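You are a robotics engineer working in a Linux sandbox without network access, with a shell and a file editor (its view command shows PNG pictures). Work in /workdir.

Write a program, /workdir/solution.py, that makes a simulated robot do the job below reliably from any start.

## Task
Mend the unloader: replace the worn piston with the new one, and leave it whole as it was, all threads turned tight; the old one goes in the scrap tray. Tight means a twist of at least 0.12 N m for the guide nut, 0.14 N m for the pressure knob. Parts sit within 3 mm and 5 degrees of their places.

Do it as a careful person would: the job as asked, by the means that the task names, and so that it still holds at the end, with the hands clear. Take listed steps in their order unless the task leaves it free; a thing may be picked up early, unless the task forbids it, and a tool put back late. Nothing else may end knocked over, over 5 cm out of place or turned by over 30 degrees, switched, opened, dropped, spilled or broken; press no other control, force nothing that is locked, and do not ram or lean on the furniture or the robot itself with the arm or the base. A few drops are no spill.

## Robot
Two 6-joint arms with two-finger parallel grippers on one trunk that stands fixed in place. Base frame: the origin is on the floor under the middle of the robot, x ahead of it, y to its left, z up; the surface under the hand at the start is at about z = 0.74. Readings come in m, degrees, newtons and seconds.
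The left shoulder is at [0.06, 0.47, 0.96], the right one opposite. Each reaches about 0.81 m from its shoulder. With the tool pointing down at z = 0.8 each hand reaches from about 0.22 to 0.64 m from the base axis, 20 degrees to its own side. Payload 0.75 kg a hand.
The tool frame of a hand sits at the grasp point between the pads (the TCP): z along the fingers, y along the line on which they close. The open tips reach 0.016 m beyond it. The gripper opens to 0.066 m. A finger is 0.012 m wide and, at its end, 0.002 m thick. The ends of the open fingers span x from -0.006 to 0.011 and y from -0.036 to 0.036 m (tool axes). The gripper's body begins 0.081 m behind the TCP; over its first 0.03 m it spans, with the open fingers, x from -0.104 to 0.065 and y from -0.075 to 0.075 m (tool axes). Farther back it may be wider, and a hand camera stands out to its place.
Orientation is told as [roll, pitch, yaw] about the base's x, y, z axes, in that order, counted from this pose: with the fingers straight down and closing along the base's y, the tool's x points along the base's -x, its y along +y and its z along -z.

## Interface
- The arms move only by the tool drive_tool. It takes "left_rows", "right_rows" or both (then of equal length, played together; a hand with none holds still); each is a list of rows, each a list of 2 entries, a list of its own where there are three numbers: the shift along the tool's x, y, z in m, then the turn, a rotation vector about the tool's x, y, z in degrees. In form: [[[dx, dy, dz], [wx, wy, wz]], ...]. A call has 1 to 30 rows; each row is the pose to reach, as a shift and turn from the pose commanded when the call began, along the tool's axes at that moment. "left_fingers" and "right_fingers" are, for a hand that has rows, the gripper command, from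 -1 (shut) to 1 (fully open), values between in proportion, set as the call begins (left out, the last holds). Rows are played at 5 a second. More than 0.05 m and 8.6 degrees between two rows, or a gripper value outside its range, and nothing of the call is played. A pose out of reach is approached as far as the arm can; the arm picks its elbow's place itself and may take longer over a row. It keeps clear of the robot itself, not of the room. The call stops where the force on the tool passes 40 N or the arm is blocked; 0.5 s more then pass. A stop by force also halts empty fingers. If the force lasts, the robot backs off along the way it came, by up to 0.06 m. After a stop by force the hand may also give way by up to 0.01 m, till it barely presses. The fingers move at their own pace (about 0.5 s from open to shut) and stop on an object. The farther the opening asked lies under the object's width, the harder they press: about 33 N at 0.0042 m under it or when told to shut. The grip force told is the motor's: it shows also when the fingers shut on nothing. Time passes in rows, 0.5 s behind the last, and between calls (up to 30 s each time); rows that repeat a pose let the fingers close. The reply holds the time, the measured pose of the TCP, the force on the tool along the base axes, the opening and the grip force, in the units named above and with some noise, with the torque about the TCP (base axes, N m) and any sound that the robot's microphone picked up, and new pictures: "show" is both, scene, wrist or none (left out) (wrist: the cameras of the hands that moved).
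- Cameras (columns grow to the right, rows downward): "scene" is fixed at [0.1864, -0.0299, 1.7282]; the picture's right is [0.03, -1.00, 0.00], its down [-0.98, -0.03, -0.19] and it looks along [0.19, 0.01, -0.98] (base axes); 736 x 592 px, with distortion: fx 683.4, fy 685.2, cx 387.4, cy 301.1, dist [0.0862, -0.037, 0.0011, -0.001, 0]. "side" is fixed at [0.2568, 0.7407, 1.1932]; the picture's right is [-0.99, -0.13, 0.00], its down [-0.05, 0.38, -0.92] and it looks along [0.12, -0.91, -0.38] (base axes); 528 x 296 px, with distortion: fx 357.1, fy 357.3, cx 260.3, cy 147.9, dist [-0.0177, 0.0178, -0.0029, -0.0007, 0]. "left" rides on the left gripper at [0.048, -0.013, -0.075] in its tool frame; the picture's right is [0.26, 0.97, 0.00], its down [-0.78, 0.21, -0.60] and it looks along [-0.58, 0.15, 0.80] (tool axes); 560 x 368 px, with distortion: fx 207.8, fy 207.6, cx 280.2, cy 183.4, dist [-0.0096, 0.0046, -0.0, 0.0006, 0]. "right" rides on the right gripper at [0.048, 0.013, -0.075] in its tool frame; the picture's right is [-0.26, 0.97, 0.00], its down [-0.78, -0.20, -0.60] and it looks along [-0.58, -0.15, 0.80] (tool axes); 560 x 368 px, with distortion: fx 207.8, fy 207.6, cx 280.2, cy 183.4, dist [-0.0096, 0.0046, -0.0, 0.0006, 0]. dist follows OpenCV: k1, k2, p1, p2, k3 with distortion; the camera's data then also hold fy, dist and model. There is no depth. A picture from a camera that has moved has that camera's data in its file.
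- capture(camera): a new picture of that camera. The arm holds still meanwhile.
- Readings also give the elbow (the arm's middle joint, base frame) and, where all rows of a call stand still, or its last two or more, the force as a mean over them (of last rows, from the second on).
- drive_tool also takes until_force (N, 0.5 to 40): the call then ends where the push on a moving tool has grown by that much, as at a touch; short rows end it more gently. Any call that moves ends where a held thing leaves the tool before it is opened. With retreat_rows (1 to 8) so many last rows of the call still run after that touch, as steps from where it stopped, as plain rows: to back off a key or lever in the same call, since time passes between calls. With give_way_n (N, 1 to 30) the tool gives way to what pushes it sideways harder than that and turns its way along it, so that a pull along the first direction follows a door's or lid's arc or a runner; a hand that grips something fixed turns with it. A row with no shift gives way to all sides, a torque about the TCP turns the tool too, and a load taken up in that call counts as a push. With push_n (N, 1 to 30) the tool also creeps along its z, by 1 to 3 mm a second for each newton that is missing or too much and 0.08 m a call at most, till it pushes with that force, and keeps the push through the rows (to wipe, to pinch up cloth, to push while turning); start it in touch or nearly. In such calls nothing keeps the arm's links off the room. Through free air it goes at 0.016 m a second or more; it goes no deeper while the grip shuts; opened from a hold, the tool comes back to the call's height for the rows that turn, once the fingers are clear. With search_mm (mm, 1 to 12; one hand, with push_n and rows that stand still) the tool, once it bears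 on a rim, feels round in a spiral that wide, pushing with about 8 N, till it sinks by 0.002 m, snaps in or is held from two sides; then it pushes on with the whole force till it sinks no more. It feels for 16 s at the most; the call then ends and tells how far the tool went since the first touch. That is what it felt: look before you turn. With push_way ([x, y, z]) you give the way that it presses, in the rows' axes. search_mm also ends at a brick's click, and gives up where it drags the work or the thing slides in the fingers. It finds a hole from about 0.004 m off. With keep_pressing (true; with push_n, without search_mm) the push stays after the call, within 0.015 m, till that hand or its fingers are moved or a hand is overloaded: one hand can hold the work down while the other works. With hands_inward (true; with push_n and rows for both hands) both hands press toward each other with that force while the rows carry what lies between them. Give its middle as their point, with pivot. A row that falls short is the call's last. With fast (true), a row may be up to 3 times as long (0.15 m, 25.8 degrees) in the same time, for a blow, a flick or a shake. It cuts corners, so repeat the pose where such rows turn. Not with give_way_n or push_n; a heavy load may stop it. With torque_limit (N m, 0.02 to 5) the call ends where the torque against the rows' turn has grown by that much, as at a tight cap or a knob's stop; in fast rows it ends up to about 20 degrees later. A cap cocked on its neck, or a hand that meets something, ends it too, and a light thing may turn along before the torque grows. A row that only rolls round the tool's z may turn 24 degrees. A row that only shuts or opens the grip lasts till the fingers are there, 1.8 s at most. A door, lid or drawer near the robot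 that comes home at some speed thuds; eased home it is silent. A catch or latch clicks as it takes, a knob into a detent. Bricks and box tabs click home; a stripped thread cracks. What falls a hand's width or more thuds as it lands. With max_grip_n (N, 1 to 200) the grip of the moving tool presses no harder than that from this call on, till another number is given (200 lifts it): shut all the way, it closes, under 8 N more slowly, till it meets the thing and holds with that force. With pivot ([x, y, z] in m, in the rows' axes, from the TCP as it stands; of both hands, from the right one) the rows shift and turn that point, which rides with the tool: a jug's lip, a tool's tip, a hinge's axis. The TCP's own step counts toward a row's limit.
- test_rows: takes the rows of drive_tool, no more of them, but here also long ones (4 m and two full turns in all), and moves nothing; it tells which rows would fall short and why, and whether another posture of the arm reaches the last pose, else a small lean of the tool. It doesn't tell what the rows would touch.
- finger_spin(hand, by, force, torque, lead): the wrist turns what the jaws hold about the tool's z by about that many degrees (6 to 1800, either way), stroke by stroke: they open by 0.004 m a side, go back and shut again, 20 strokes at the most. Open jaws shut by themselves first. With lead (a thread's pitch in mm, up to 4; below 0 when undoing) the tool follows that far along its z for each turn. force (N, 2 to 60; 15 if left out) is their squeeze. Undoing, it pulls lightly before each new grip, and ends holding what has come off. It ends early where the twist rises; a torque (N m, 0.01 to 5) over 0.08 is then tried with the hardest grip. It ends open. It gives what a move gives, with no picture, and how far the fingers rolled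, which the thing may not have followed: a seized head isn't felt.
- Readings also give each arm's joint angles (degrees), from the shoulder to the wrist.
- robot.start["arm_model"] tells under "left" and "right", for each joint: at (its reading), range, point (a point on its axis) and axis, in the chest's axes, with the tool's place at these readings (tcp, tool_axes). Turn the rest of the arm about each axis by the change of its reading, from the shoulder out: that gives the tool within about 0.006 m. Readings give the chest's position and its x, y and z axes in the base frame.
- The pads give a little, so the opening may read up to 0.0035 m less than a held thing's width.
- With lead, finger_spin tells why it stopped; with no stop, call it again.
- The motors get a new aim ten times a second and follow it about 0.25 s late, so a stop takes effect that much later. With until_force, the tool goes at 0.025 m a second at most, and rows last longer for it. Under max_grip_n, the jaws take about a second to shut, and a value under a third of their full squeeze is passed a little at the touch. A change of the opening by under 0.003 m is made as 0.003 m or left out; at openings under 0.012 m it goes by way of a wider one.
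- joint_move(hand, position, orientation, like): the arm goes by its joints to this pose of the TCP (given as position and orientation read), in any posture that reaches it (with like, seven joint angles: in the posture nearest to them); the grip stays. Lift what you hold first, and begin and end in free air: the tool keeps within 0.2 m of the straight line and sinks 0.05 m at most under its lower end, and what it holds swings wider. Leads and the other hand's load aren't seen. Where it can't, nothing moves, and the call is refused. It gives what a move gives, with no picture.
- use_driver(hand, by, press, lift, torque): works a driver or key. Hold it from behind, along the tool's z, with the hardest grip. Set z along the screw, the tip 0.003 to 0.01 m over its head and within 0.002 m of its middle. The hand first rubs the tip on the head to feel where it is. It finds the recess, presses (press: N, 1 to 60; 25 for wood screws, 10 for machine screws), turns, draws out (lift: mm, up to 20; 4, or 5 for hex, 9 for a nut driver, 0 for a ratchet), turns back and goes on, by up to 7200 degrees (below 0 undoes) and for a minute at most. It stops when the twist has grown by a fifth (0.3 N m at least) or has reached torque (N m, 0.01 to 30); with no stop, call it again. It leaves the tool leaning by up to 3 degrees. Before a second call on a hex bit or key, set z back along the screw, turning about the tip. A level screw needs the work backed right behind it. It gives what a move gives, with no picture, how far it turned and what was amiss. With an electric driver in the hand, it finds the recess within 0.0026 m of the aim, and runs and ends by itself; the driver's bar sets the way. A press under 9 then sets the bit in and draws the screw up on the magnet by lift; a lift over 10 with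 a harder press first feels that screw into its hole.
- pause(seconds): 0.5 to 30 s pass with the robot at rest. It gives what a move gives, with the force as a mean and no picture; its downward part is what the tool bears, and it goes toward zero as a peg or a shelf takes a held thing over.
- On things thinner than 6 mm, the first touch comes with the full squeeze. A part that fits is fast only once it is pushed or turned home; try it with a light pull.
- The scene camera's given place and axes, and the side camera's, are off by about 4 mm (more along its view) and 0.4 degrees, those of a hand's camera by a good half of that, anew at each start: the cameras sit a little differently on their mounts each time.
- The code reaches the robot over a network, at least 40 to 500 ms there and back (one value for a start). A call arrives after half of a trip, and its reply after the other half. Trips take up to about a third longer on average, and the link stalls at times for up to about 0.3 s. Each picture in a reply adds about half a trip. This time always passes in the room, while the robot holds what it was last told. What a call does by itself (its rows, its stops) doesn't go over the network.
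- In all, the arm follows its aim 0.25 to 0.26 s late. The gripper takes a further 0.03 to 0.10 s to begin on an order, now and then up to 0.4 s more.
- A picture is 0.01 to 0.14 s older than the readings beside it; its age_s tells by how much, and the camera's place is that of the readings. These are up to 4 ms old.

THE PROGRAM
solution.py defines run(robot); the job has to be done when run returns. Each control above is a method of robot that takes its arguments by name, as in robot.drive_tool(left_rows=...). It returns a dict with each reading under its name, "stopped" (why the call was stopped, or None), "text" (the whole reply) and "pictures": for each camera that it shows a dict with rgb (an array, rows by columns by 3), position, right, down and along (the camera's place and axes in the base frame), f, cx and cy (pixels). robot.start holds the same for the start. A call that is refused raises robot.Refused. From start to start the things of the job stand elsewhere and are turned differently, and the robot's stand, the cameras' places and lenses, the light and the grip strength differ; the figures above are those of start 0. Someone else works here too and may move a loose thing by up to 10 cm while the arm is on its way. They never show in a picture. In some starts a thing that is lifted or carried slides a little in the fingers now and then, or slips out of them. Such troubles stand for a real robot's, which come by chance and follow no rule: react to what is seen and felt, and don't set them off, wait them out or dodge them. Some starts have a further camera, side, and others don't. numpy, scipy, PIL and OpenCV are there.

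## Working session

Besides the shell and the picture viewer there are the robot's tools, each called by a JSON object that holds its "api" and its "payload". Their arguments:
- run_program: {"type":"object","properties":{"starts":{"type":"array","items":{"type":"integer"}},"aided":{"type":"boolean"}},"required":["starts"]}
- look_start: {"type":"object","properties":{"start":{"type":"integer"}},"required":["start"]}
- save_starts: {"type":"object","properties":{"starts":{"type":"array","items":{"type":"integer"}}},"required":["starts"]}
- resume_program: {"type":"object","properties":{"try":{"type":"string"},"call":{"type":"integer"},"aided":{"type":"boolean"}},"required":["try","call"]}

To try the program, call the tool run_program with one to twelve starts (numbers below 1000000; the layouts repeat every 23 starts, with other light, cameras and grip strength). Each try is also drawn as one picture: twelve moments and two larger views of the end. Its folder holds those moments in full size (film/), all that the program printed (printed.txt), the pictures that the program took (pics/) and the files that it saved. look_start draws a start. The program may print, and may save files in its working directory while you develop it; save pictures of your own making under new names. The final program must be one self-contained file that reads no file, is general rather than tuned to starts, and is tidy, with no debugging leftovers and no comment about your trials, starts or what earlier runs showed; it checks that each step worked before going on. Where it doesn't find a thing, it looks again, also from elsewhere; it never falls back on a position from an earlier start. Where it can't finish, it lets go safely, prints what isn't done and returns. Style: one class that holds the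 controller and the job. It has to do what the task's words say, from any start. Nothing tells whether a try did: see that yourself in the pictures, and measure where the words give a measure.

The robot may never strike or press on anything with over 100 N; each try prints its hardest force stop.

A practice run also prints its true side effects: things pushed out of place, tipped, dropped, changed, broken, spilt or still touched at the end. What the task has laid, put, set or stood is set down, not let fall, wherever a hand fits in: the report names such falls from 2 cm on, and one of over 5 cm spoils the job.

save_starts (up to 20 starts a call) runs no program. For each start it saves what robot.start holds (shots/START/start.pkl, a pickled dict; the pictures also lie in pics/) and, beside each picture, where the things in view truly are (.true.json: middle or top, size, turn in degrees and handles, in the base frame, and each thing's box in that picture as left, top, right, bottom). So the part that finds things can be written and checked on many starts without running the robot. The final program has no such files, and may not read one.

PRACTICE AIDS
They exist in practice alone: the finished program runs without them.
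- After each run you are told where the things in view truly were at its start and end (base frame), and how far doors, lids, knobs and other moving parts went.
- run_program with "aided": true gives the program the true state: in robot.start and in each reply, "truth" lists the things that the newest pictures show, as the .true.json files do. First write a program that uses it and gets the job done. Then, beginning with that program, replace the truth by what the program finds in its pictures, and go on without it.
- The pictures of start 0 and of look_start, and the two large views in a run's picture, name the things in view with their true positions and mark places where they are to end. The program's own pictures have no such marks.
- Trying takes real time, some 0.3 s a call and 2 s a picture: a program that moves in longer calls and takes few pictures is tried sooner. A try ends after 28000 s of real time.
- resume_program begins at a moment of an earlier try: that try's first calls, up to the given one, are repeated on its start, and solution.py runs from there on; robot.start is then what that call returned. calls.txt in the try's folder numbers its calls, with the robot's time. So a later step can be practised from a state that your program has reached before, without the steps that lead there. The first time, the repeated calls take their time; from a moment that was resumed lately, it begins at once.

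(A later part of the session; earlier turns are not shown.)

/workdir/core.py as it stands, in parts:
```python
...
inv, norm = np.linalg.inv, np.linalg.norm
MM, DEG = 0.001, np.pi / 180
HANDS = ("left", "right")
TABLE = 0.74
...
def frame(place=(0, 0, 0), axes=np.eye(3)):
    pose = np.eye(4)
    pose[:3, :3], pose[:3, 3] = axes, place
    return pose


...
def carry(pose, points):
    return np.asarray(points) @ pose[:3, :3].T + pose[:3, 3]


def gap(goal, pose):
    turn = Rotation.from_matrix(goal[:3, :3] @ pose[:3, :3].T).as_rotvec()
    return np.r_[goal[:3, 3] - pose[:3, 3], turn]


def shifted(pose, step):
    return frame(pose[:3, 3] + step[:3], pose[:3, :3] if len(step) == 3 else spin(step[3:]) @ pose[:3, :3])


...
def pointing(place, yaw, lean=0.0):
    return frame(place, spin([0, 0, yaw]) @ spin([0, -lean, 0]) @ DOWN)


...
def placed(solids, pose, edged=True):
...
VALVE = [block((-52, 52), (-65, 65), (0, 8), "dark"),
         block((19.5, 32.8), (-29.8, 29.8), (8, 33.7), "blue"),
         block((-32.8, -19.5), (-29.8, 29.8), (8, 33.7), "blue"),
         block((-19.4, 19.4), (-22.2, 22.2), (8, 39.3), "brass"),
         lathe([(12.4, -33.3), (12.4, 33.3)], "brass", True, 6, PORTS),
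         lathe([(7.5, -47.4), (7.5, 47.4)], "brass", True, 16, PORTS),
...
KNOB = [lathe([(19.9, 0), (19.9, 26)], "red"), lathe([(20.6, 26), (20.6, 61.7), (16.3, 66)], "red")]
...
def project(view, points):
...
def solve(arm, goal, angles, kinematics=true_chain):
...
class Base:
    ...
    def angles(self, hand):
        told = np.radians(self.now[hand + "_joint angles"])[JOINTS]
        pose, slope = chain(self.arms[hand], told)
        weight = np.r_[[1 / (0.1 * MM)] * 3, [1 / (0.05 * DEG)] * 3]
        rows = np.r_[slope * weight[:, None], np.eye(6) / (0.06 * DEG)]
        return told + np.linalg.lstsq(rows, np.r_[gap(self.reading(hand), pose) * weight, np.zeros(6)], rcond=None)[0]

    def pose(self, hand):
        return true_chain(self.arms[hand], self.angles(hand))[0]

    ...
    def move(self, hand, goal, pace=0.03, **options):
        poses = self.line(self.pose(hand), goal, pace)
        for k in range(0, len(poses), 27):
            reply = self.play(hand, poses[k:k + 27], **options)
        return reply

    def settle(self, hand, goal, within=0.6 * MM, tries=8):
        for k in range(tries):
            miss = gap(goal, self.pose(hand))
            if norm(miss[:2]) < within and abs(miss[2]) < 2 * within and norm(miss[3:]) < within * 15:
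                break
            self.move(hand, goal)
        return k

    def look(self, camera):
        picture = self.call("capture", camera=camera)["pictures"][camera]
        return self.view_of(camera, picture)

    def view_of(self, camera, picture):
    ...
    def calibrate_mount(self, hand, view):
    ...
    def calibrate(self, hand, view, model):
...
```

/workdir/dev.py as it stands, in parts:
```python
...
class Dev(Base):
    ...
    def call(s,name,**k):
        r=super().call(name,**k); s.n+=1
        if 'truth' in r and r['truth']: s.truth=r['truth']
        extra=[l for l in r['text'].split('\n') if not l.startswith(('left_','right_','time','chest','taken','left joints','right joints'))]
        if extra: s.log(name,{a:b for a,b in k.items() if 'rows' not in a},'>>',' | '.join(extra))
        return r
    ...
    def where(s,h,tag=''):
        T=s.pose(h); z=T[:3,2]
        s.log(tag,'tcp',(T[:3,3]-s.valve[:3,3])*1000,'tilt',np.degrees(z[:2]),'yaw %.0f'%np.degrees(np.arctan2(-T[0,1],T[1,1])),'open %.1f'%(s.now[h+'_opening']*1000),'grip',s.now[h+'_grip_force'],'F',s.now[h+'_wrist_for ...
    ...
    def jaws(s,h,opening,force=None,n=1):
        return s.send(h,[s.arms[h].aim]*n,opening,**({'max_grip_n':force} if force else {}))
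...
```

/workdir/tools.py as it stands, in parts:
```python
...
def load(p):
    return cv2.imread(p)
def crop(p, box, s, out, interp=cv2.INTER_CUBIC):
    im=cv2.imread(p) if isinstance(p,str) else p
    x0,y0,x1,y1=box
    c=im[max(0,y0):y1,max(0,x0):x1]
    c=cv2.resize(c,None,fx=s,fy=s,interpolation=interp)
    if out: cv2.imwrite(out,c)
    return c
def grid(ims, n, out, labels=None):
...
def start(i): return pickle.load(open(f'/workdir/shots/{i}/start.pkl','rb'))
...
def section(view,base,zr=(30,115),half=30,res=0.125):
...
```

View /workdir/v/a.jpg

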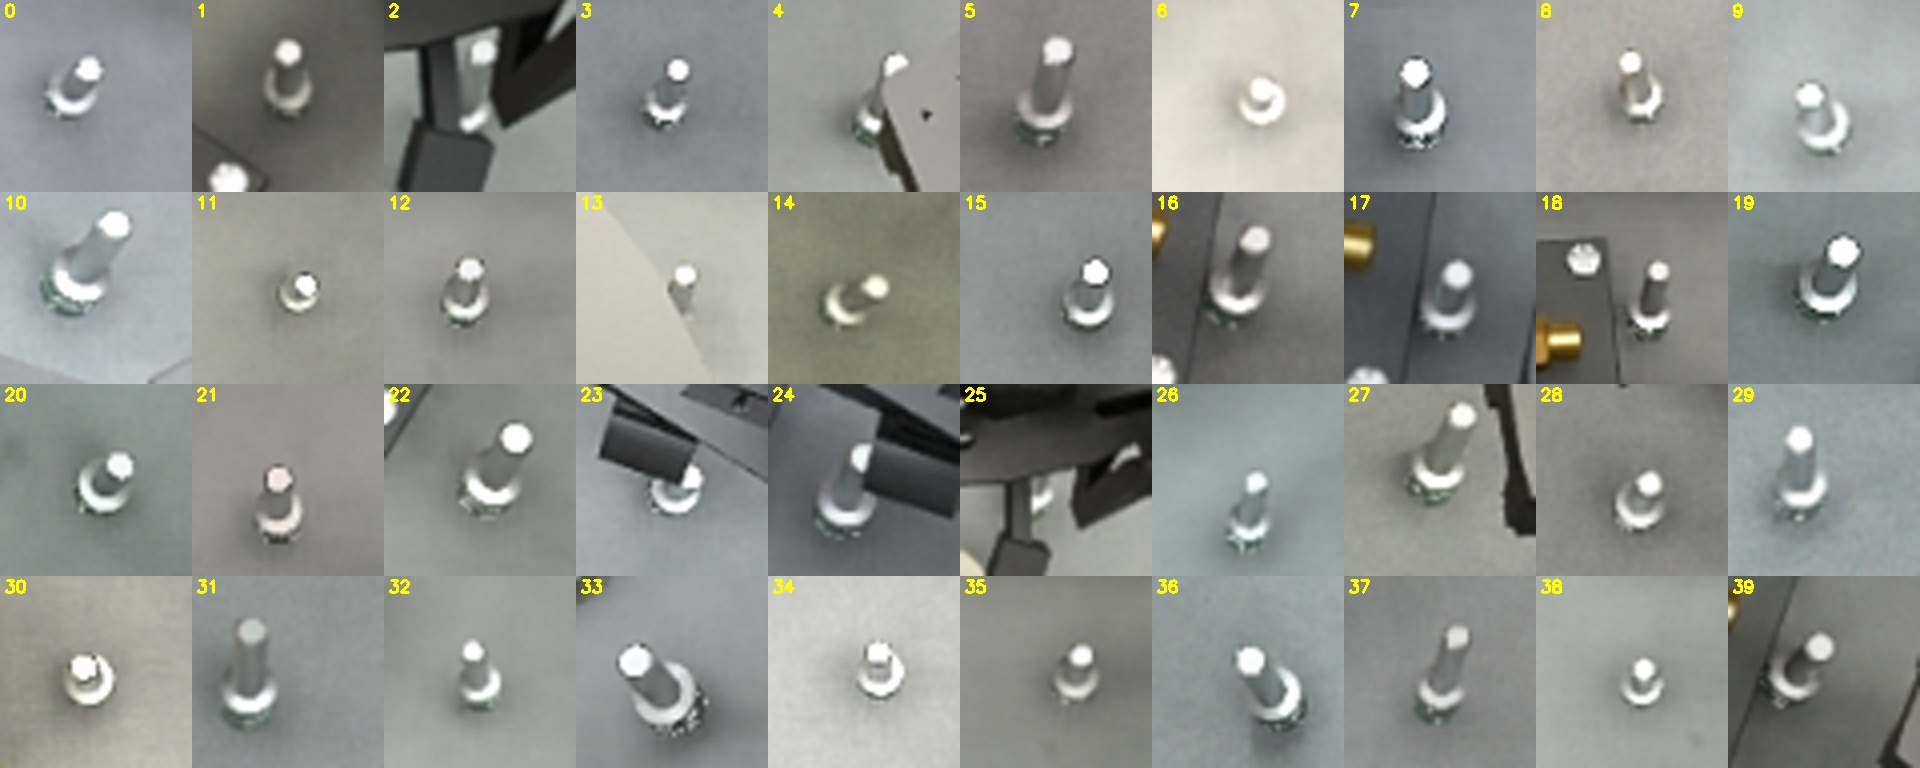

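View /workdir/v/b.jpg

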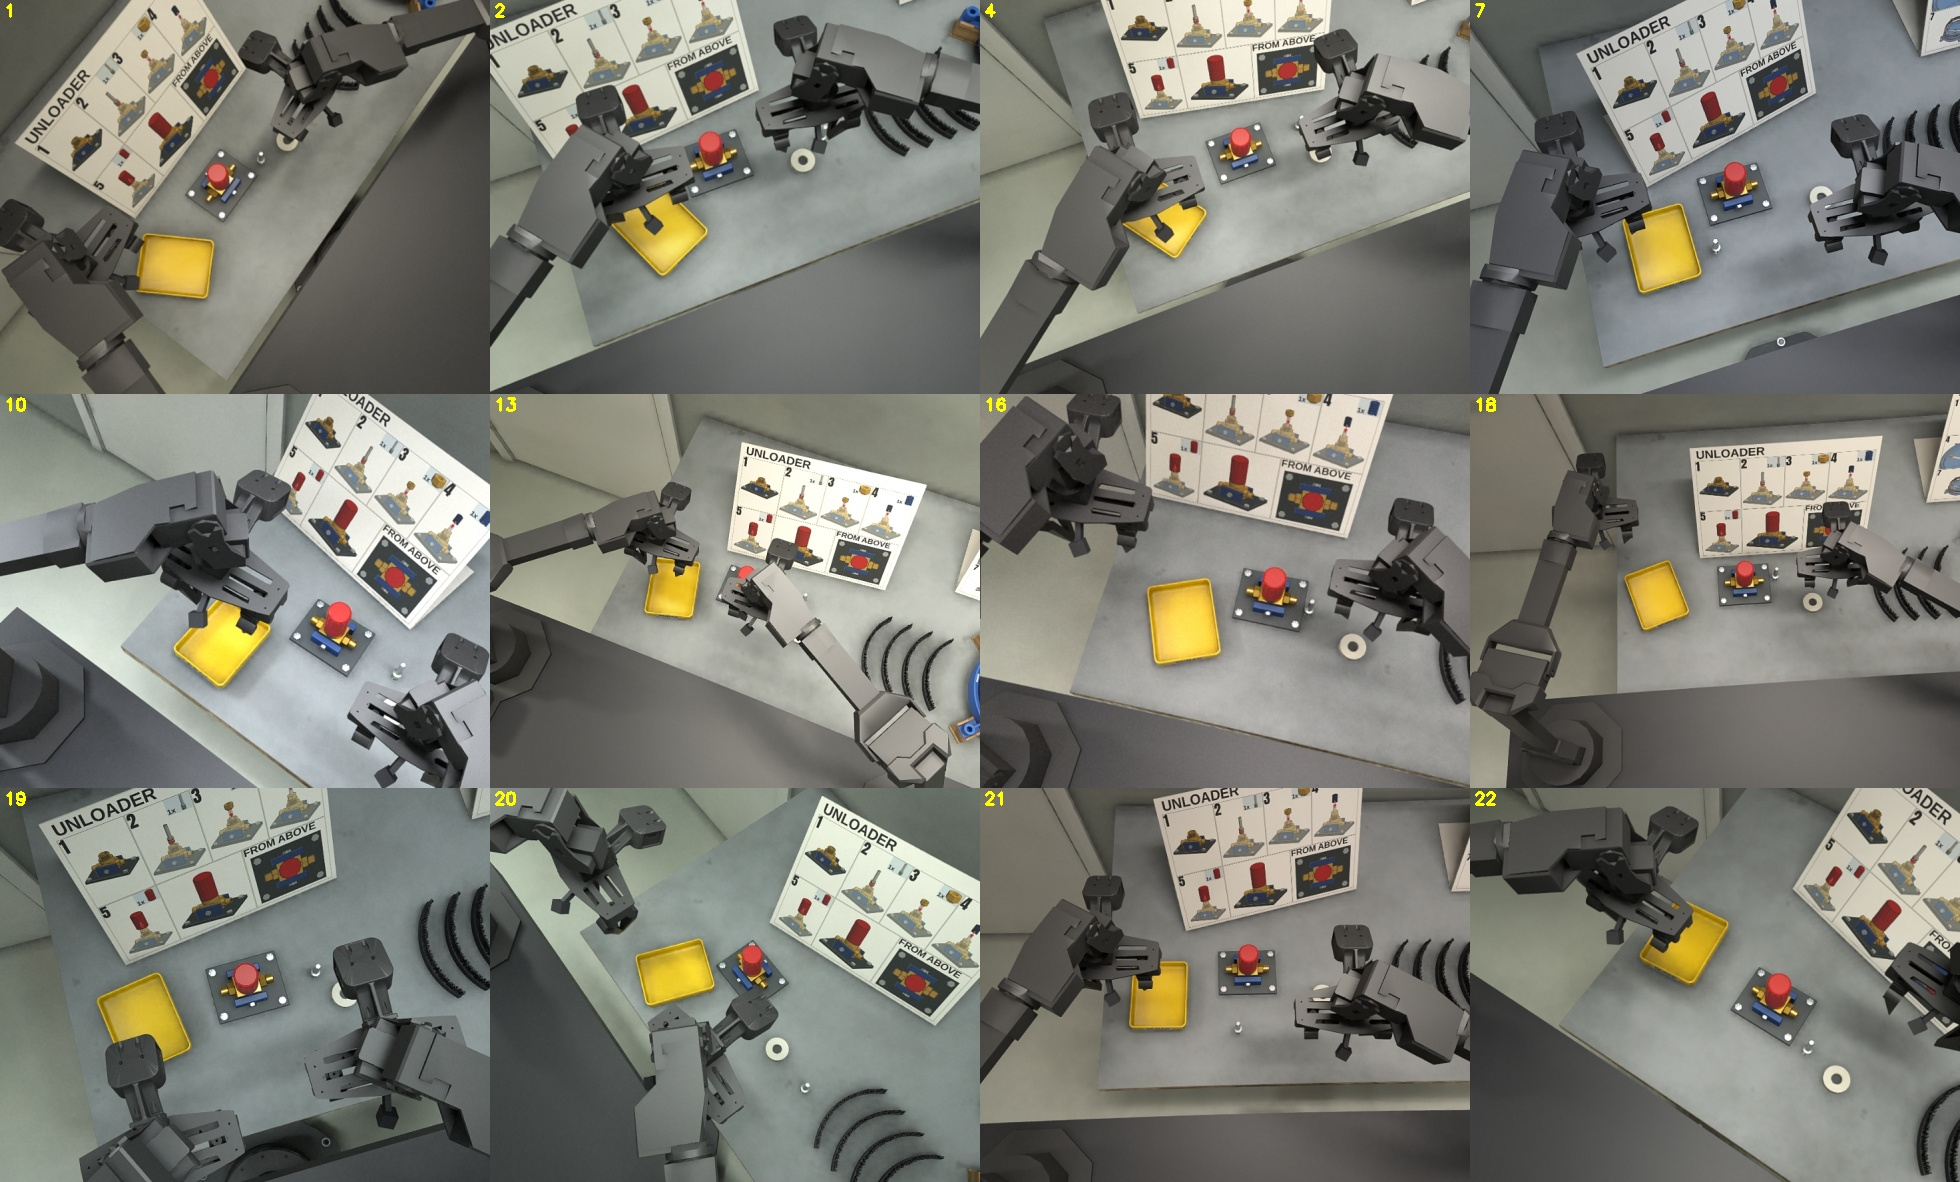

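```bash
cd /workdir && tail -n +71 runs/016_start0/dev.txt | grep -v "^\[.*\] \[" | cut -c1-200 | sed 's/tilt \[[^]]*\]//; s/elbow.*//' | head -75; echo; grep -v "^\[.*\] \[" runs/015_start0/dev.txt | cut -c1-220 | sed 's/tilt \[[^]]*\]//; s/elbow.*//' | tail -32
```

```text
[535 773s 166r] shut tcp [ -0.57   0.37 102.34]  yaw -149 open 40.2 grip 19.4 F [-5.1, -6.2, -0.7] M [0.22, -0.08, 0.0] 
[536 777s 170r] rolled 330 tcp [ -0.18   0.17 101.04]  yaw -118 open 40.2 grip 19.7 F [-1.3, -0.5, 0.1] M [0.21, -0.22, 0.08] 
[542 786s 177r] shut tcp [ -0.7    0.45 101.22]  yaw -148 open 40.2 grip 18.8 F [-0.4, -0.4, -0.1] M [-0.05, 0.08, 0.01] 
[543 790s 181r] rolled 330 tcp [  0.01  -0.02 100.02]  yaw -118 open 40.2 grip 18.7 F [3.0, 4.9, 1.5] M [-0.12, 0.17, 0.02] 
[549 800s 190r] shut tcp [-0.21  0.39 98.91]  yaw -148 open 40.0 grip 19.0 F [-4.9, -6.5, 0.5] M [0.13, -0.14, -0.01] 
[550 805s 196r] rolled 330 tcp [ 0.11  0.07 97.73]  yaw -118 open 40.0 grip 18.8 F [-1.5, -2.7, -2.2] M [0.22, -0.15, 0.02] 
[556 814s 205r] shut tcp [-0.1   0.69 98.44]  yaw -149 open 40.0 grip 19.0 F [-2.7, -2.5, 0.4] M [0.01, 0.05, -0.03] 
[557 820s 210r] rolled 330 tcp [ 0.1   0.49 97.12]  yaw -118 open 40.0 grip 19.3 F [-2.6, -3.0, -0.7] M [0.28, 0.0, 0.01] 
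[564 830s 218r] shut tcp [-0.32  0.27 98.21]  yaw -148 open 40.0 grip 18.2 F [-3.1, -4.2, 0.3] M [0.06, -0.01, 0.0] 
[565 832s 220r] drive_tool {'torque_limit': 0.08} >> stopped in row 6 (right hand): the torque grew by the amount asked; the commanded pose is now the measured one
[565 832s 220r] rolled 117 tcp [ 0.19  1.11 97.85]  yaw 94 open 39.6 grip 17.1 F [-0.8, 0.7, 0.7] M [0.05, -0.19, -0.21] 
[566 832s 222r] saved p
[568 834s 223r] j6 -47.6 aim -44.6 tcp [ 0.2   1.1  97.85]  yaw 94 open 39.2 grip 32.4 F [-0.7, -1.7, 0.1] M [0.23, -0.15, 0.21] 
[569 835s 224r] j6 -44.4 aim -41.6 tcp [ 0.08  0.56 97.74]  yaw 91 open 39.0 grip 31.1 F [-2.4, -3.7, -0.1] M [0.13, -0.16, 0.23] 
[570 836s 225r] j6 -42.0 aim -38.6 tcp [ 0.17  0.64 97.64]  yaw 89 open 39.0 grip 31.2 F [7.2, 7.1, 3.2] M [-0.28, 0.08, 0.25] 
[571 837s 226r] j6 -39.0 aim -35.6 tcp [ 0.06  0.65 97.73]  yaw 86 open 39.0 grip 31.0 F [-2.6, -3.3, 0.5] M [0.16, -0.18, 0.29] 
[572 838s 226r] j6 -36.0 aim -32.6 tcp [ 0.08  0.65 97.72]  yaw 83 open 39.0 grip 31.6 F [-7.6, -8.4, -1.1] M [0.2, -0.21, 0.27] 
[574 839s 228r] j6 -33.1 aim -29.6 tcp [ 0.1   0.78 97.62]  yaw 80 open 38.8 grip 31.2 F [2.2, 1.0, 0.5] M [0.0, 0.01, 0.29] 
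[575 840s 229r] j6 -31.2 aim -26.6 tcp [ 0.09  0.75 97.73]  yaw 78 open 38.8 grip 30.1 F [1.8, 0.8, -0.3] M [-0.04, 0.09, 0.47] 
[576 841s 230r] j6 -28.9 aim -23.6 tcp [ 0.17  0.57 97.71]  yaw 76 open 38.8 grip 30.0 F [-3.8, -5.6, -0.2] M [0.2, -0.14, 0.6] 
[577 841s 231r] j6 -27.1 aim -20.6 tcp [ 0.18  0.47 97.71]  yaw 74 open 38.8 grip 30.9 F [0.1, -1.4, -0.4] M [-0.02, -0.04, 0.74] 
[578 842s 232r] j6 -23.9 aim -17.6 tcp [ 0.25  0.47 97.63]  yaw 71 open 39.2 grip 31.8 F [7.3, 6.7, 5.2] M [-0.16, 0.28, 0.77] 
[580 843s 234r] j6 -21.3 aim -14.6 tcp [ 0.13 -0.07 97.81]  yaw 68 open 39.4 grip 33.1 F [-0.4, -3.4, 0.8] M [0.06, -0.12, 0.79] 
[581 844s 234r] j6 -17.9 aim -11.6 tcp [-0.23 -0.73 97.49]  yaw 65 open 39.6 grip 33.4 F [0.4, -1.6, 4.2] M [0.19, 0.04, 0.79] 
[582 845s 235r] j6 -14.7 aim -8.6 tcp [-0.81 -1.28 97.45]  yaw 61 open 39.6 grip 33.1 F [1.3, -0.1, 5.0] M [0.17, 0.04, 0.74] 
[583 846s 236r] j6 -12.5 aim -5.6 tcp [-1.31 -1.76 97.45]  yaw 59 open 39.4 grip 32.4 F [2.9, -0.1, 6.2] M [0.03, 0.01, 0.92] 
[584 847s 237r] j6 -7.7 aim -2.6 tcp [-2.7  -2.87 97.43]  yaw 54 open 38.8 grip 30.0 F [-4.7, -6.3, 4.7] M [0.06, -0.1, 0.66] 
[586 848s 238r] j6 -5.6 aim 0.4 tcp [-3.26 -3.29 97.4 ]  yaw 52 open 38.4 grip 30.1 F [-10.2, -12.9, 3.0] M [0.23, 0.02, 0.72] 
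[587 848s 239r] j6 -3.1 aim 3.4 tcp [-3.55 -3.63 97.21]  yaw 50 open 38.6 grip 29.7 F [-1.6, -3.0, 7.0] M [-0.09, 0.11, 0.84] 
[588 849s 240r] j6 3.1 aim 6.4 tcp [-2.89 -2.44 97.34]  yaw 44 open 38.8 grip 30.6 F [-0.2, -2.4, 4.2] M [-0.32, 0.29, 0.25] 
[589 850s 241r] j6 5.1 aim 9.4 tcp [-2.46 -2.01 97.35]  yaw 42 open 38.8 grip 30.4 F [-5.7, -7.7, 3.2] M [-0.21, 0.3, 0.4] 
[590 851s 242r] j6 7.3 aim 12.4 tcp [-2.18 -1.55 97.37]  yaw 39 open 39.0 grip 30.9 F [-2.7, -3.8, 2.7] M [-0.22, 0.31, 0.62] 
[592 852s 243r] j6 8.7 aim 15.4 tcp [-2.26 -1.43 97.38]  yaw 38 open 39.2 grip 31.4 F [-7.9, -10.1, -0.2] M [0.02, -0.14, 0.78] 
[593 853s 244r] j6 12.3 aim 18.4 tcp [-2.55 -1.32 97.38]  yaw 34 open 39.2 grip 31.5 F [-9.1, -9.9, 0.9] M [0.0, -0.2, 0.75] 
[594 854s 245r] j6 14.4 aim 21.4 tcp [-2.96 -1.33 97.19]  yaw 32 open 39.0 grip 31.6 F [-6.8, -8.7, 3.5] M [-0.06, 0.27, 0.87] 
[595 854s 246r] j6 18.7 aim 24.4 tcp [-4.14 -1.39 97.27]  yaw 28 open 39.0 grip 30.6 F [-6.3, -8.2, 5.5] M [0.15, -0.11, 0.61] 
[596 855s 247r] j6 21.9 aim 27.4 tcp [-4.9  -1.13 97.05]  yaw 25 open 38.4 grip 29.4 F [0.3, 0.4, 8.3] M [0.06, 0.11, 0.65] 
[598 856s 249r] j6 24.1 aim 30.4 tcp [-5.56 -1.29 97.33]  yaw 23 open 38.2 grip 28.2 F [-5.0, -5.8, 5.2] M [0.17, -0.03, 0.75] 
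[599 857s 250r] j6 27.3 aim 33.4 tcp [-6.41 -1.4  97.24]  yaw 20 open 38.2 grip 28.8 F [-10.7, -12.8, 5.3] M [0.11, -0.06, 0.79] 
[600 858s 251r] j6 30.1 aim 36.4 tcp [-6.65 -1.38 96.96]  yaw 17 open 38.4 grip 29.7 F [-11.1, -12.4, 5.4] M [0.28, -0.01, 0.78] 
[601 859s 252r] j6 32.0 aim 39.4 tcp [-7.59 -1.19 96.75]  yaw 15 open 38.0 grip 27.6 F [-9.2, -11.0, 4.1] M [0.22, 0.37, 0.92] 
[602 860s 253r] j6 38.4 aim 42.4 tcp [-5.77 -0.2  96.89]  yaw 9 open 38.4 grip 28.8 F [-9.1, -9.4, 1.5] M [0.2, -0.14, 0.41] 

[413 582s 21r]  tcp [  0.47   0.89 102.36]  yaw -149 open 23.2 grip 32.9 F [-2.2, -3.5, 0.2] M [-0.07, 0.06, -0.02] 
[416 586s 28r] saved l
[417 591s 35r] rolled 299 tcp [ 0.2   1.21 86.44]  yaw -88 open 23.2 grip 33.6 F [1.3, 1.1, -0.1] M [-0.17, 0.13, 0.06] 
[423 600s 47r] shut tcp [-0.34  0.59 85.64]  yaw -148 open 23.2 grip 17.8 F [5.6, 6.6, -0.2] M [-0.02, 0.32, -0.01] 
[424 606s 54r] rolled 300 tcp [ 0.12  0.13 84.67]  yaw -88 open 23.2 grip 18.0 F [1.6, 2.6, -0.4] M [-0.12, -0.13, 0.04] 
[430 615s 65r] shut tcp [-0.49  0.1  83.54]  yaw -148 open 23.2 grip 17.7 F [3.4, 4.8, 0.1] M [-0.09, 0.1, -0.02] 
[431 620s 71r] rolled 300 tcp [ 0.2  -0.2  83.11]  yaw -88 open 23.2 grip 17.8 F [-4.3, -5.4, -2.4] M [0.13, -0.31, 0.08] 
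[437 629s 81r] shut tcp [ 0.22  0.71 83.37]  yaw -148 open 23.2 grip 19.7 F [-3.3, -3.0, 0.1] M [0.19, -0.16, 0.02] 
[438 631s 84r] drive_tool {'torque_limit': 0.08} >> stopped in row 10 (right hand): the torque grew by the amount asked; the commanded pose is now the measured one
[438 631s 84r] rolled 175 tcp [-0.74  0.2  82.61]  yaw 37 open 23.6 grip 15.4 F [-0.4, -0.7, 1.6] M [-0.05, -0.02, -0.21] 
[439 631s 85r] saved m
[440 632s 87r] j6 9.8 aim 11.9 tcp [-0.74  0.21 82.71]  yaw 37 open 23.4 grip 18.5 F [-8.4, -7.7, -0.3] M [0.18, -0.18, 0.07] 
[441 633s 88r] j6 10.9 aim 13.9 tcp [-0.73  0.21 82.72]  yaw 36 open 23.2 grip 18.5 F [-8.9, -10.0, -0.5] M [0.18, -0.16, 0.23] 
[442 634s 89r] j6 12.6 aim 15.9 tcp [-0.64  0.07 82.62]  yaw 34 open 23.2 grip 19.4 F [2.9, 2.3, 3.3] M [0.15, -0.09, 0.22] 
[443 635s 90r] j6 14.5 aim 17.9 tcp [-0.74  0.07 82.73]  yaw 32 open 23.2 grip 19.4 F [-7.8, -9.6, -0.1] M [0.24, -0.18, 0.25] 
[444 636s 92r] j6 16.5 aim 19.9 tcp [-0.73  0.09 82.73]  yaw 30 open 23.2 grip 18.2 F [-5.6, -5.7, -0.3] M [0.17, -0.14, 0.31] 
[445 636s 93r] j6 18.1 aim 21.9 tcp [-0.83  0.08 82.74]  yaw 28 open 23.4 grip 19.3 F [-9.2, -10.2, 0.7] M [0.19, -0.13, 0.29] 
[446 637s 94r] j6 20.0 aim 23.9 tcp [-1.01 -0.09 82.71]  yaw 27 open 23.6 grip 19.2 F [-4.6, -6.3, 0.1] M [0.24, -0.11, 0.38] 
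```

```bash
cd /workdir && python - <<'E'
from tools import *
for h in ('left','right'):
    P=np.array([start(i)[h+'_position']+start(i)[h+'_orientation'] for i in range(40)])
    print(h,P.min(0),P.max(0))
P=np.array([start(i)['pictures']['scene']['position'] for i in range(40)]); print(P.min(0),P.max(0))
print(np.array([start(i)['chest position'] for i in range(40)]).std(0))
print([start(i)['pictures']['scene']['rgb'].shape[:2] for i in range(12)],[start(i)['pictures']['left']['rgb'].shape[:2] for i in range(12)],[round(start(i)['pictures']['left']['f']) for i in range(12)])
E
cat runs/004_start16/solution.py | head -50; cat t9.py
```

```text
left [ 0.2771  0.0625  1.0061  0.2     0.4    -0.4   ] [0.4488 0.387  1.1354 0.9    0.9    0.    ]
right [ 0.2695 -0.2688  1.0049 -0.9     0.3     0.1   ] [ 0.4284 -0.0126  1.1162 -0.5     0.8     0.4   ]
[-0.0755 -0.2132  1.6537] [0.7132 0.2517 2.0635]
[0.0001 0.0001 0.0001]
[(592, 736), (592, 736), (592, 736), (592, 736), (592, 736), (592, 736), (592, 736), (592, 736), (592, 736), (592, 736), (592, 736), (592, 736)] [(368, 560), (368, 560), (368, 560), (368, 560), (368, 560), (368, 560), (368, 560), (368, 560), (368, 560), (368, 560), (368, 560), (368, 560)] [208, 208, 208, 208, 208, 208, 208, 208, 208, 208, 208, 208]
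import numpy as np, pickle, os, sys, json
from scipy.spatial.transform import Rotation as Rot
R0=np.diag([-1.,1,-1])
def run(robot):
    st={'r':robot.start}; log=[('start',{},robot.start)]
    def call(name,**k):
        r=getattr(robot,name)(**k); log.append((name,k,r))
        if 'left_position' in r: st['r']=r
        return r
    def pose(h):
        r=st['r']; return np.array(r[h+'_position']), Rot.from_euler('xyz',r[h+'_orientation'],degrees=True).as_matrix()@R0
    def go(h,p,rpy,**k):
        p0,Ra=pose(h); Rb=(Rot.from_euler('xyz',rpy,degrees=True).as_matrix() if np.ndim(rpy)==1 else rpy)@R0
        d=Ra.T@(np.array(p)-p0); w=Rot.from_matrix(Ra.T@Rb).as_rotvec(degrees=True)
        n=int(max(1,np.ceil(np.linalg.norm(d)/0.02),np.ceil(np.linalg.norm(w)/7)))
        rows=[[list(d*(i+1)/n),list(w*(i+1)/n)] for i in range(n)]
        r=call('drive_tool',**{h+'_rows':rows},**k)
        print(h,np.round(p,3),'->',r[h+'_position'],r[h+'_orientation'],r[h+'_wrist_force'],r['stopped'],r['time'])
        return r
    def shot(h,**k):
        return call('drive_tool',**{h+'_rows':[[[0,0,0],[0,0,0]]]*3},show='wrist',**k)
    k=np.array([t for t in robot.start['truth'] if t['name']=='pressure knob'][0]['centre']); k[2]=0
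    h='right' if k[1]<0 else 'left'; s=1 if h=='right' else -1
    go('left',[0.25,0.35,1.0],[0,0,0]); go('right',[0.25,-0.35,1.0],[0,0,0])
    call('capture',camera='scene')
    go(h,[0.25,-s*0.1,0.95],[0,0,0]); go(h,[0.25,-s*0.1,0.80],[0,0,0])
    for f in (1,0.5,0,-0.5,-0.75,-1,1):
        shot(h,**{h+'_fingers':f}); shot(h)
    go(h,[0.25,-s*0.1,0.92],[0,0,0])
    rng=np.random.default_rng(int(k[1]*1000)+500)
    try:
      for yaw in (0,40,80,120,150,100,50,0,-30):
        a=np.radians(yaw*s); fw=np.array([np.cos(a),np.sin(a),0])
        for back,z,tilt in ((0,0.89,0),(0.04,0.90,0),(0.07,0.89,-12),(0.02,0.885,8)):
            R=Rot.from_euler('z',a).as_matrix()@Rot.from_euler('xy',[rng.normal()*3,tilt],degrees=True).as_matrix()
            p=k-fw*back+[rng.normal()*0.005,rng.normal()*0.005,z]
            go(h,p,R); shot(h)
      go(h,k+[0,-s*.03,0.90],[0,0,0])
      for p,o in (([-.08,0,.9],[0,0,0]),([-.08,0,.82],[0,0,0]),([-.12,0,.80],[0,-20,0]),([-.16,0,.80],[0,-35,0]),([-.16,0,.90],[0,0,0]),([-.1,-s*.1,.90],[0,0,45*s]),([-.1,-s*.1,.86],[0,0,45*s]),([-.1,-s*.1,.95],[0,0,45*s])):
            go(h,k+p,o); shot(h)
    finally: pickle.dump(log,open('log.pkl','wb'))
import sys
from tools import *
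np.set_printoptions(precision=2)
L=pickle.load(open(sys.argv[1]+'/L.pkl','rb'))
rad=np.array([.68,.73,0]); tan=np.array([-.73,.68,0])
for tag in dict.fromkeys(l[0] for l in L):
    S=[l for l in L if l[0]==tag]
    e=np.array([[l[5][:3]@rad*1e3,l[5][:3]@tan*1e3,l[5][2]*1e3,l[5][3:]@tan*57.3] for l in S]); d=np.degrees([l[3]-l[4] for l in S])
    print('%-7s'%tag,e.mean(0),e.std(0),'| q',d.mean(0),d.std(0),'Fz %.1f'%np.mean([l[6][2] for l in S]))
```

```bash
cd /workdir && cat > solution.py <<'E'
import sys; sys.path.insert(0,'/workdir')
from dev import *
def reach(s,h,G):
    a=s.arms[h]; q,ok=solve(a,G,s.angles(h)); return ok and q[2]>16*DEG and q[4]>22*DEG
def radial(s,h,p):
    d=p[:2]-s.arms[h].points[1][:2]; return np.arctan2(d[1],d[0])
def vantage(s,h,p,turn,back,z,lean):
    yaw=radial(s,h,p)+turn*DEG; r=radial(s,h,p)
    for k in range(30):
        G=pointing(p+[-back*np.cos(yaw),-back*np.sin(yaw),z],yaw,lean*DEG)
        extra=min(k*5,30-lean)*DEG
        G=shifted(G,np.r_[-max(0,k-6)*0.01*np.array([np.cos(r),np.sin(r),0]),extra*np.array([np.sin(r),-np.cos(r),0])])
        if reach(s,h,G): return G
def strip(v): v.tones=v.colour=None; return v
def run(robot):
    s=Dev(robot); out={}
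    for h in HANDS: out['mount'+h]=s.calibrate_mount(h,s.view_of(h,robot.start['pictures'][h])).count
    for h,sg in (('left',1),('right',-1)): s.move(h,pointing([.28,sg*.42,1.05],0),0.04)
    out['scene']=s.call('capture',camera='scene')['pictures']['scene']
    T={t['name']:t for t in s.truth if 'centre' in t}; out['truth']=T
    k=np.array(T['pressure knob']['centre']); k[2]=TABLE; s.valve=frame(k)
    p=np.array(T['new piston']['centre']); p[2]=TABLE
    h='right' if p[1]<0.0 else 'left'; out['hand']=h
    out['calib']=[]; out['piston']=[]
    try:
        for turn,back,z,lean in ((0,.06,.18,0),(45,.05,.16,5),(-45,.05,.16,5),(0,.08,.12,10),(0,0,.15,0)):
            G=vantage(s,h,k,turn,back,z,lean); s.move(h,G); v=s.look(h)
            f=s.calibrate(h,v,VALVE+placed(KNOB,frame((0,0,.052)))); s.where(h,'%d %.2f %s'%(f.count,f.share,gap(f.pose,s.valve)*[1e3,1e3,1e3,57,57,57])); out['calib'].append(strip(v))
        for turn,back,z,lean in ((0,.04,.14,0),(0,.04,.09,0),(60,.04,.09,0),(0,0,.085,0)):
            G=vantage(s,h,p,turn,back,z,lean)
            if norm(G[:2,3]-k[:2])<0.07: G[2,3]=max(G[2,3],TABLE+.14)
            s.move(h,G); out['piston'].append(strip(s.look(h))); s.where(h)
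        if h==('right' if k[1]<0 else 'left'):
            s.move(h,shifted(s.pose(h),[0,0,TABLE+.14-s.pose(h)[2,3]]))
            for z in (140,125,140,125):
                G=pointing(k+[0,0,z*MM],radial(s,h,k)); s.move(h,G); n=s.settle(h,G,.7*MM,5); s.where(h,'settle %d %d'%(z,n))
                if z==140: s.jaws(h,0.06)
    finally:
        out['arms']=s.arms; pickle.dump(out,open('out.pkl','wb'))
E
```

```text
(no output)
```

{"api": "run_program", "payload": {"starts": [49,48,54], "aided": true}}

```text
start 49: the program ran to its end; ended at 76 s after 41 calls; force stops 0; side effects: none; picture: runs/017_start49/film.png
truly, at the start (base frame, m): new piston middle [0.276, -0.168, 0.772], turned 15.0 degrees; pressure knob middle [0.44, -0.02, 0.825], turned -90.0 degrees; scrap tray top [0.375, 0.133, 0.744], turned -98.0 degrees; piston collar middle [0.38, -0.185, 0.747], turned -90.0 degrees; brush strip middle [0.41, -0.362, 0.758], turned 0.0 degrees; scrap tray middle [0.375, 0.133, 0.753], turned -98.0 degrees; leaflet middle [0.638, -0.08, 0.873], turned -93.0 degrees; brush strip middle [0.41, -0.412, 0.758], turned 0.0 degrees; brush strip middle [0.41, -0.462, 0.758], turned 0.0 degrees
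truly, at the end (base frame, m): new piston middle [0.276, -0.168, 0.772], turned 15.0 degrees; pressure knob middle [0.44, -0.02, 0.825], turned -90.0 degrees; scrap tray top [0.375, 0.133, 0.744], turned -98.0 degrees; leaflet middle [0.638, -0.08, 0.873], turned -93.0 degrees; scrap tray middle [0.375, 0.133, 0.753], turned -98.0 degrees; piston collar middle [0.38, -0.185, 0.747], turned -90.0 degrees; brush strip middle [0.41, -0.362, 0.758], turned 0.0 degrees; brush strip middle [0.41, -0.412, 0.758], turned 0.0 degrees

start 48: the program ran to its end; ended at 44 s after 21 calls; force stops 0; side effects: none; picture: runs/017_start48/film.png
truly, at the start (base frame, m): new piston middle [0.412, -0.188, 0.772], turned 72.0 degrees; pressure knob middle [0.44, 0.03, 0.825], turned -90.0 degrees; scrap tray top [0.352, 0.171, 0.744], turned -65.0 degrees; piston collar middle [0.38, -0.135, 0.747], turned -90.0 degrees; scrap tray middle [0.352, 0.171, 0.753], turned -65.0 degrees; brush strip middle [0.41, -0.312, 0.758], turned 0.0 degrees; brush strip middle [0.41, -0.362, 0.758], turned 0.0 degrees; leaflet middle [0.628, 0.11, 0.873], turned -84.0 degrees
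truly, at the end (base frame, m): new piston middle [0.412, -0.188, 0.772], turned 72.0 degrees; pressure knob middle [0.44, 0.03, 0.825], turned -90.0 degrees; scrap tray top [0.352, 0.171, 0.744], turned -65.0 degrees; piston collar middle [0.38, -0.135, 0.747], turned -90.0 degrees; brush strip middle [0.41, -0.312, 0.758], turned 0.0 degrees; brush strip middle [0.41, -0.362, 0.758], turned 0.0 degrees; brush strip middle [0.41, -0.412, 0.758], turned 0.0 degrees; brush strip middle [0.41, -0.462, 0.758], turned 0.0 degrees; leaflet middle [0.628, 0.11, 0.873], turned -84.0 degrees; scrap tray middle [0.352, 0.171, 0.753], turned -65.0 degrees

start 54: the program ran to its end; ended at 37 s after 21 calls; force stops 0; side effects: none; picture: runs/017_start54/film.png
truly, at the start (base frame, m): new piston middle [0.497, 0.044, 0.772], turned -107.0 degrees; pressure knob middle [0.44, -0.07, 0.825], turned -90.0 degrees; scrap tray top [0.371, 0.113, 0.744], turned -126.0 degrees; scrap tray middle [0.371, 0.113, 0.753], turned -126.0 degrees; piston collar middle [0.38, -0.235, 0.747], turned -90.0 degrees; brush strip middle [0.41, -0.412, 0.758], turned 0.0 degrees; brush strip middle [0.41, -0.462, 0.758], turned 0.0 degrees; leaflet middle [0.695, -0.068, 0.873], turned -99.0 degrees; brush strip middle [0.41, -0.512, 0.758], turned 0.0 degrees
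truly, at the end (base frame, m): new piston middle [0.497, 0.044, 0.772], turned -107.0 degrees; pressure knob middle [0.44, -0.07, 0.825], turned -90.0 degrees; scrap tray top [0.371, 0.113, 0.744], turned -126.0 degrees; scrap tray middle [0.371, 0.113, 0.753], turned -126.0 degrees; leaflet middle [0.695, -0.068, 0.873], turned -99.0 degrees; piston collar middle [0.38, -0.235, 0.747], turned -90.0 degrees; brush strip middle [0.41, -0.412, 0.758], turned 0.0 degrees; brush strip middle [0.41, -0.462, 0.758], turned 0.0 degrees; brush strip middle [0.41, -0.512, 0.758], turned 0.0 degrees; brush strip middle [0.41, -0.562, 0.758], turned 0.0 degrees
```

```bash
cd /workdir; for s in 49 48 54; do cut -c1-260 runs/017_start$s/dev.txt | sed 's/open.*elbow/elbow/'; echo; done
```

```text
[5 12s 13r] 380 0.90 [ 1.98 -5.53 -0.78 -1.71 -0.28  1.51] tcp [-39.61 -45.32 175.94] tilt [-0.39  0.4 ] yaw 49 elbow 59
[7 16s 18r] 469 0.89 [ 2.8  -0.91 -0.56  0.08 -0.58  0.44] tcp [  3.79 -49.35 157.61] tilt [-0.75  5.07] yaw 94 elbow 54
[9 21s 22r] 460 0.88 [-0.35  0.39  0.25 -0.15 -0.28 -0.03] tcp [-49.12  -5.37 159.53] tilt [ 5.   -0.06] yaw 5 elbow 54
[11 24s 26r] 395 0.86 [-0.29 -0.57 -1.06 -0.28  0.11  0.06] tcp [-50.01 -60.87 119.9 ] tilt [6.55 7.94] yaw 50 elbow 84
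[13 28s 30r] 479 0.87 [ 0.24 -0.39 -0.88  0.11 -0.03  0.09] tcp [ -0.39   1.65 151.15] tilt [3.27 3.66] yaw 50 elbow 37
[15 32s 34r]  tcp [-186.59 -182.24  140.13] tilt [0.44 0.37] yaw 54 elbow 120
[17 34s 37r]  tcp [-186.63 -180.46   91.71] tilt [0.08 0.17] yaw 55 elbow 123
[19 38s 41r]  tcp [-147.88 -185.36   89.64] tilt [-0.29 -0.29] yaw 114 elbow 118
[21 42s 46r]  tcp [-164.71 -147.64   83.35] tilt [-0.02 -0.24] yaw 54 elbow 114
[28 56s 59r] settle 140 4 tcp [ -0.45  -0.32 145.81] tilt [0.08 0.13] yaw 50 elbow 18
[30 59s 62r] settle 125 0 tcp [ -0.46  -0.14 124.61] tilt [-0.03  0.03] yaw 50 elbow 25
[35 67s 69r] settle 140 4 tcp [  0.52  -0.04 139.79] tilt [ 0.17 -0.01] yaw 50 elbow 19
[41 76s 79r] settle 125 4 tcp [ -0.28   0.46 123.9 ] tilt [-0.04  0.06] yaw 50 elbow 25

[5 12s 14r] 388 0.89 [ 9.97 -6.4  -1.74 -3.06 -3.19  2.88] tcp [-35.22 -49.77 174.64] tilt [-1.34  0.58] yaw 52 elbow 36
[7 16s 19r] 480 0.91 [ 7.73 -4.55 -3.07 -0.87 -2.03  1.77] tcp [  6.86 -49.08 160.91] tilt [-1.64  5.63] yaw 97 elbow 24
[9 22s 25r] 463 0.87 [ 2.91 -1.47 -0.1  -1.14 -1.21  0.78] tcp [-50.66  -8.62 150.6 ] tilt [3.65 0.29] yaw 7 elbow 26
[11 26s 30r] 395 0.85 [ 0.29  0.13 -0.96 -0.26  0.04 -0.14] tcp [-48.99 -63.19 124.12] tilt [6.2  8.36] yaw 53 elbow 71
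[13 29s 34r] 429 0.78 [ 0.33 -0.11 -0.83  0.17 -0.16  0.16] tcp [  0.46  -0.02 148.32] tilt [ 8.88 11.56] yaw 53 elbow 35
[15 33s 38r]  tcp [ -59.35 -243.76  142.64] tilt [0.29 0.78] yaw 39 elbow 101
[17 36s 42r]  tcp [ -59.76 -242.85   90.61] tilt [ 0.08 -0.15] yaw 39 elbow 104
[19 40s 47r]  tcp [ -22.46 -255.43   89.39] tilt [-0.12  0.15] yaw 99 elbow 98
[21 44s 51r]  tcp [ -27.72 -218.56   85.02] tilt [-0.13 -0.15] yaw 39 elbow 93

[5 11s 14r] 365 0.89 [-30.79  27.26 -15.07   4.95   4.57  -2.01] tcp [-34.88  51.74 170.2 ] tilt [ 3.38 -3.73] yaw -54 elbow 13
[7 15s 19r] 507 0.91 [ -1.03 -12.55   4.31  -2.51  -1.35  -1.37] tcp [-40.95   9.06 162.51] tilt [ 8.95 -7.49] yaw -9 elbow 22
[9 20s 24r] 496 0.90 [  6.66 -11.58   5.99  -2.08   0.23   0.48] tcp [  2.32  55.95 145.5 ] tilt [ 2.22 -7.11] yaw -100 elbow 19
[11 23s 29r] 393 0.85 [-4.33  4.24 -1.3   0.23  0.19 -0.05] tcp [-42.7   61.34 124.4 ] tilt [ 5.94 -8.52] yaw -55 elbow 58
[13 25s 32r] 397 0.75 [-1.78  2.26 -3.4   0.43  0.48 -0.15] tcp [  2.16  -0.62 148.51] tilt [ 11.37 -15.99] yaw -55 elbow 21
[15 28s 35r]  tcp [ 27.47 143.68 142.45] tilt [-0.09 -0.6 ] yaw -44 elbow 46
[17 30s 38r]  tcp [ 28.2  140.84  91.54] tilt [-0.06 -0.01] yaw -44 elbow 49
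[19 34s 42r]  tcp [ 18.66 100.94  89.23] tilt [0.04 0.11] yaw 16 elbow 32
[21 37s 47r]  tcp [ 57.63 113.64  82.34] tilt [ 3.71 -3.78] yaw -44 elbow 34
```

```bash
cd /workdir && cat > t11.py <<'E'
from tools import *
from core import *
ims=[];sec=[]
for s in (49,48,54):
    o=pickle.load(open(f'runs/017_start{s}/out.pkl','rb')); p=np.array(o['truth']['new piston']['centre']); 
    for v in o['piston']:
        u,w=project(v,carry(inv(v.pose),[p-[0,0,.005]]))[0].astype(int)
        ims.append(crop(v.rgb[...,::-1].copy(),(u-45,w-40,u+45,w+50),5,None))
grid(ims,4,'v/a.jpg')
grid([pickle.load(open(f'runs/017_start{s}/out.pkl','rb'))['scene']['rgb'][...,::-1] for s in (49,48,54)],3,'v/b.jpg')
V,valve=pickle.load(open('runs/013_start0/views_new.pkl','rb'))
grid([section(v,np.array([.332,-.15,.74]),(-8,72),15,0.1) for v in V],5,'v/c.jpg')
E
python t11.py
```

```text
(no output)
```

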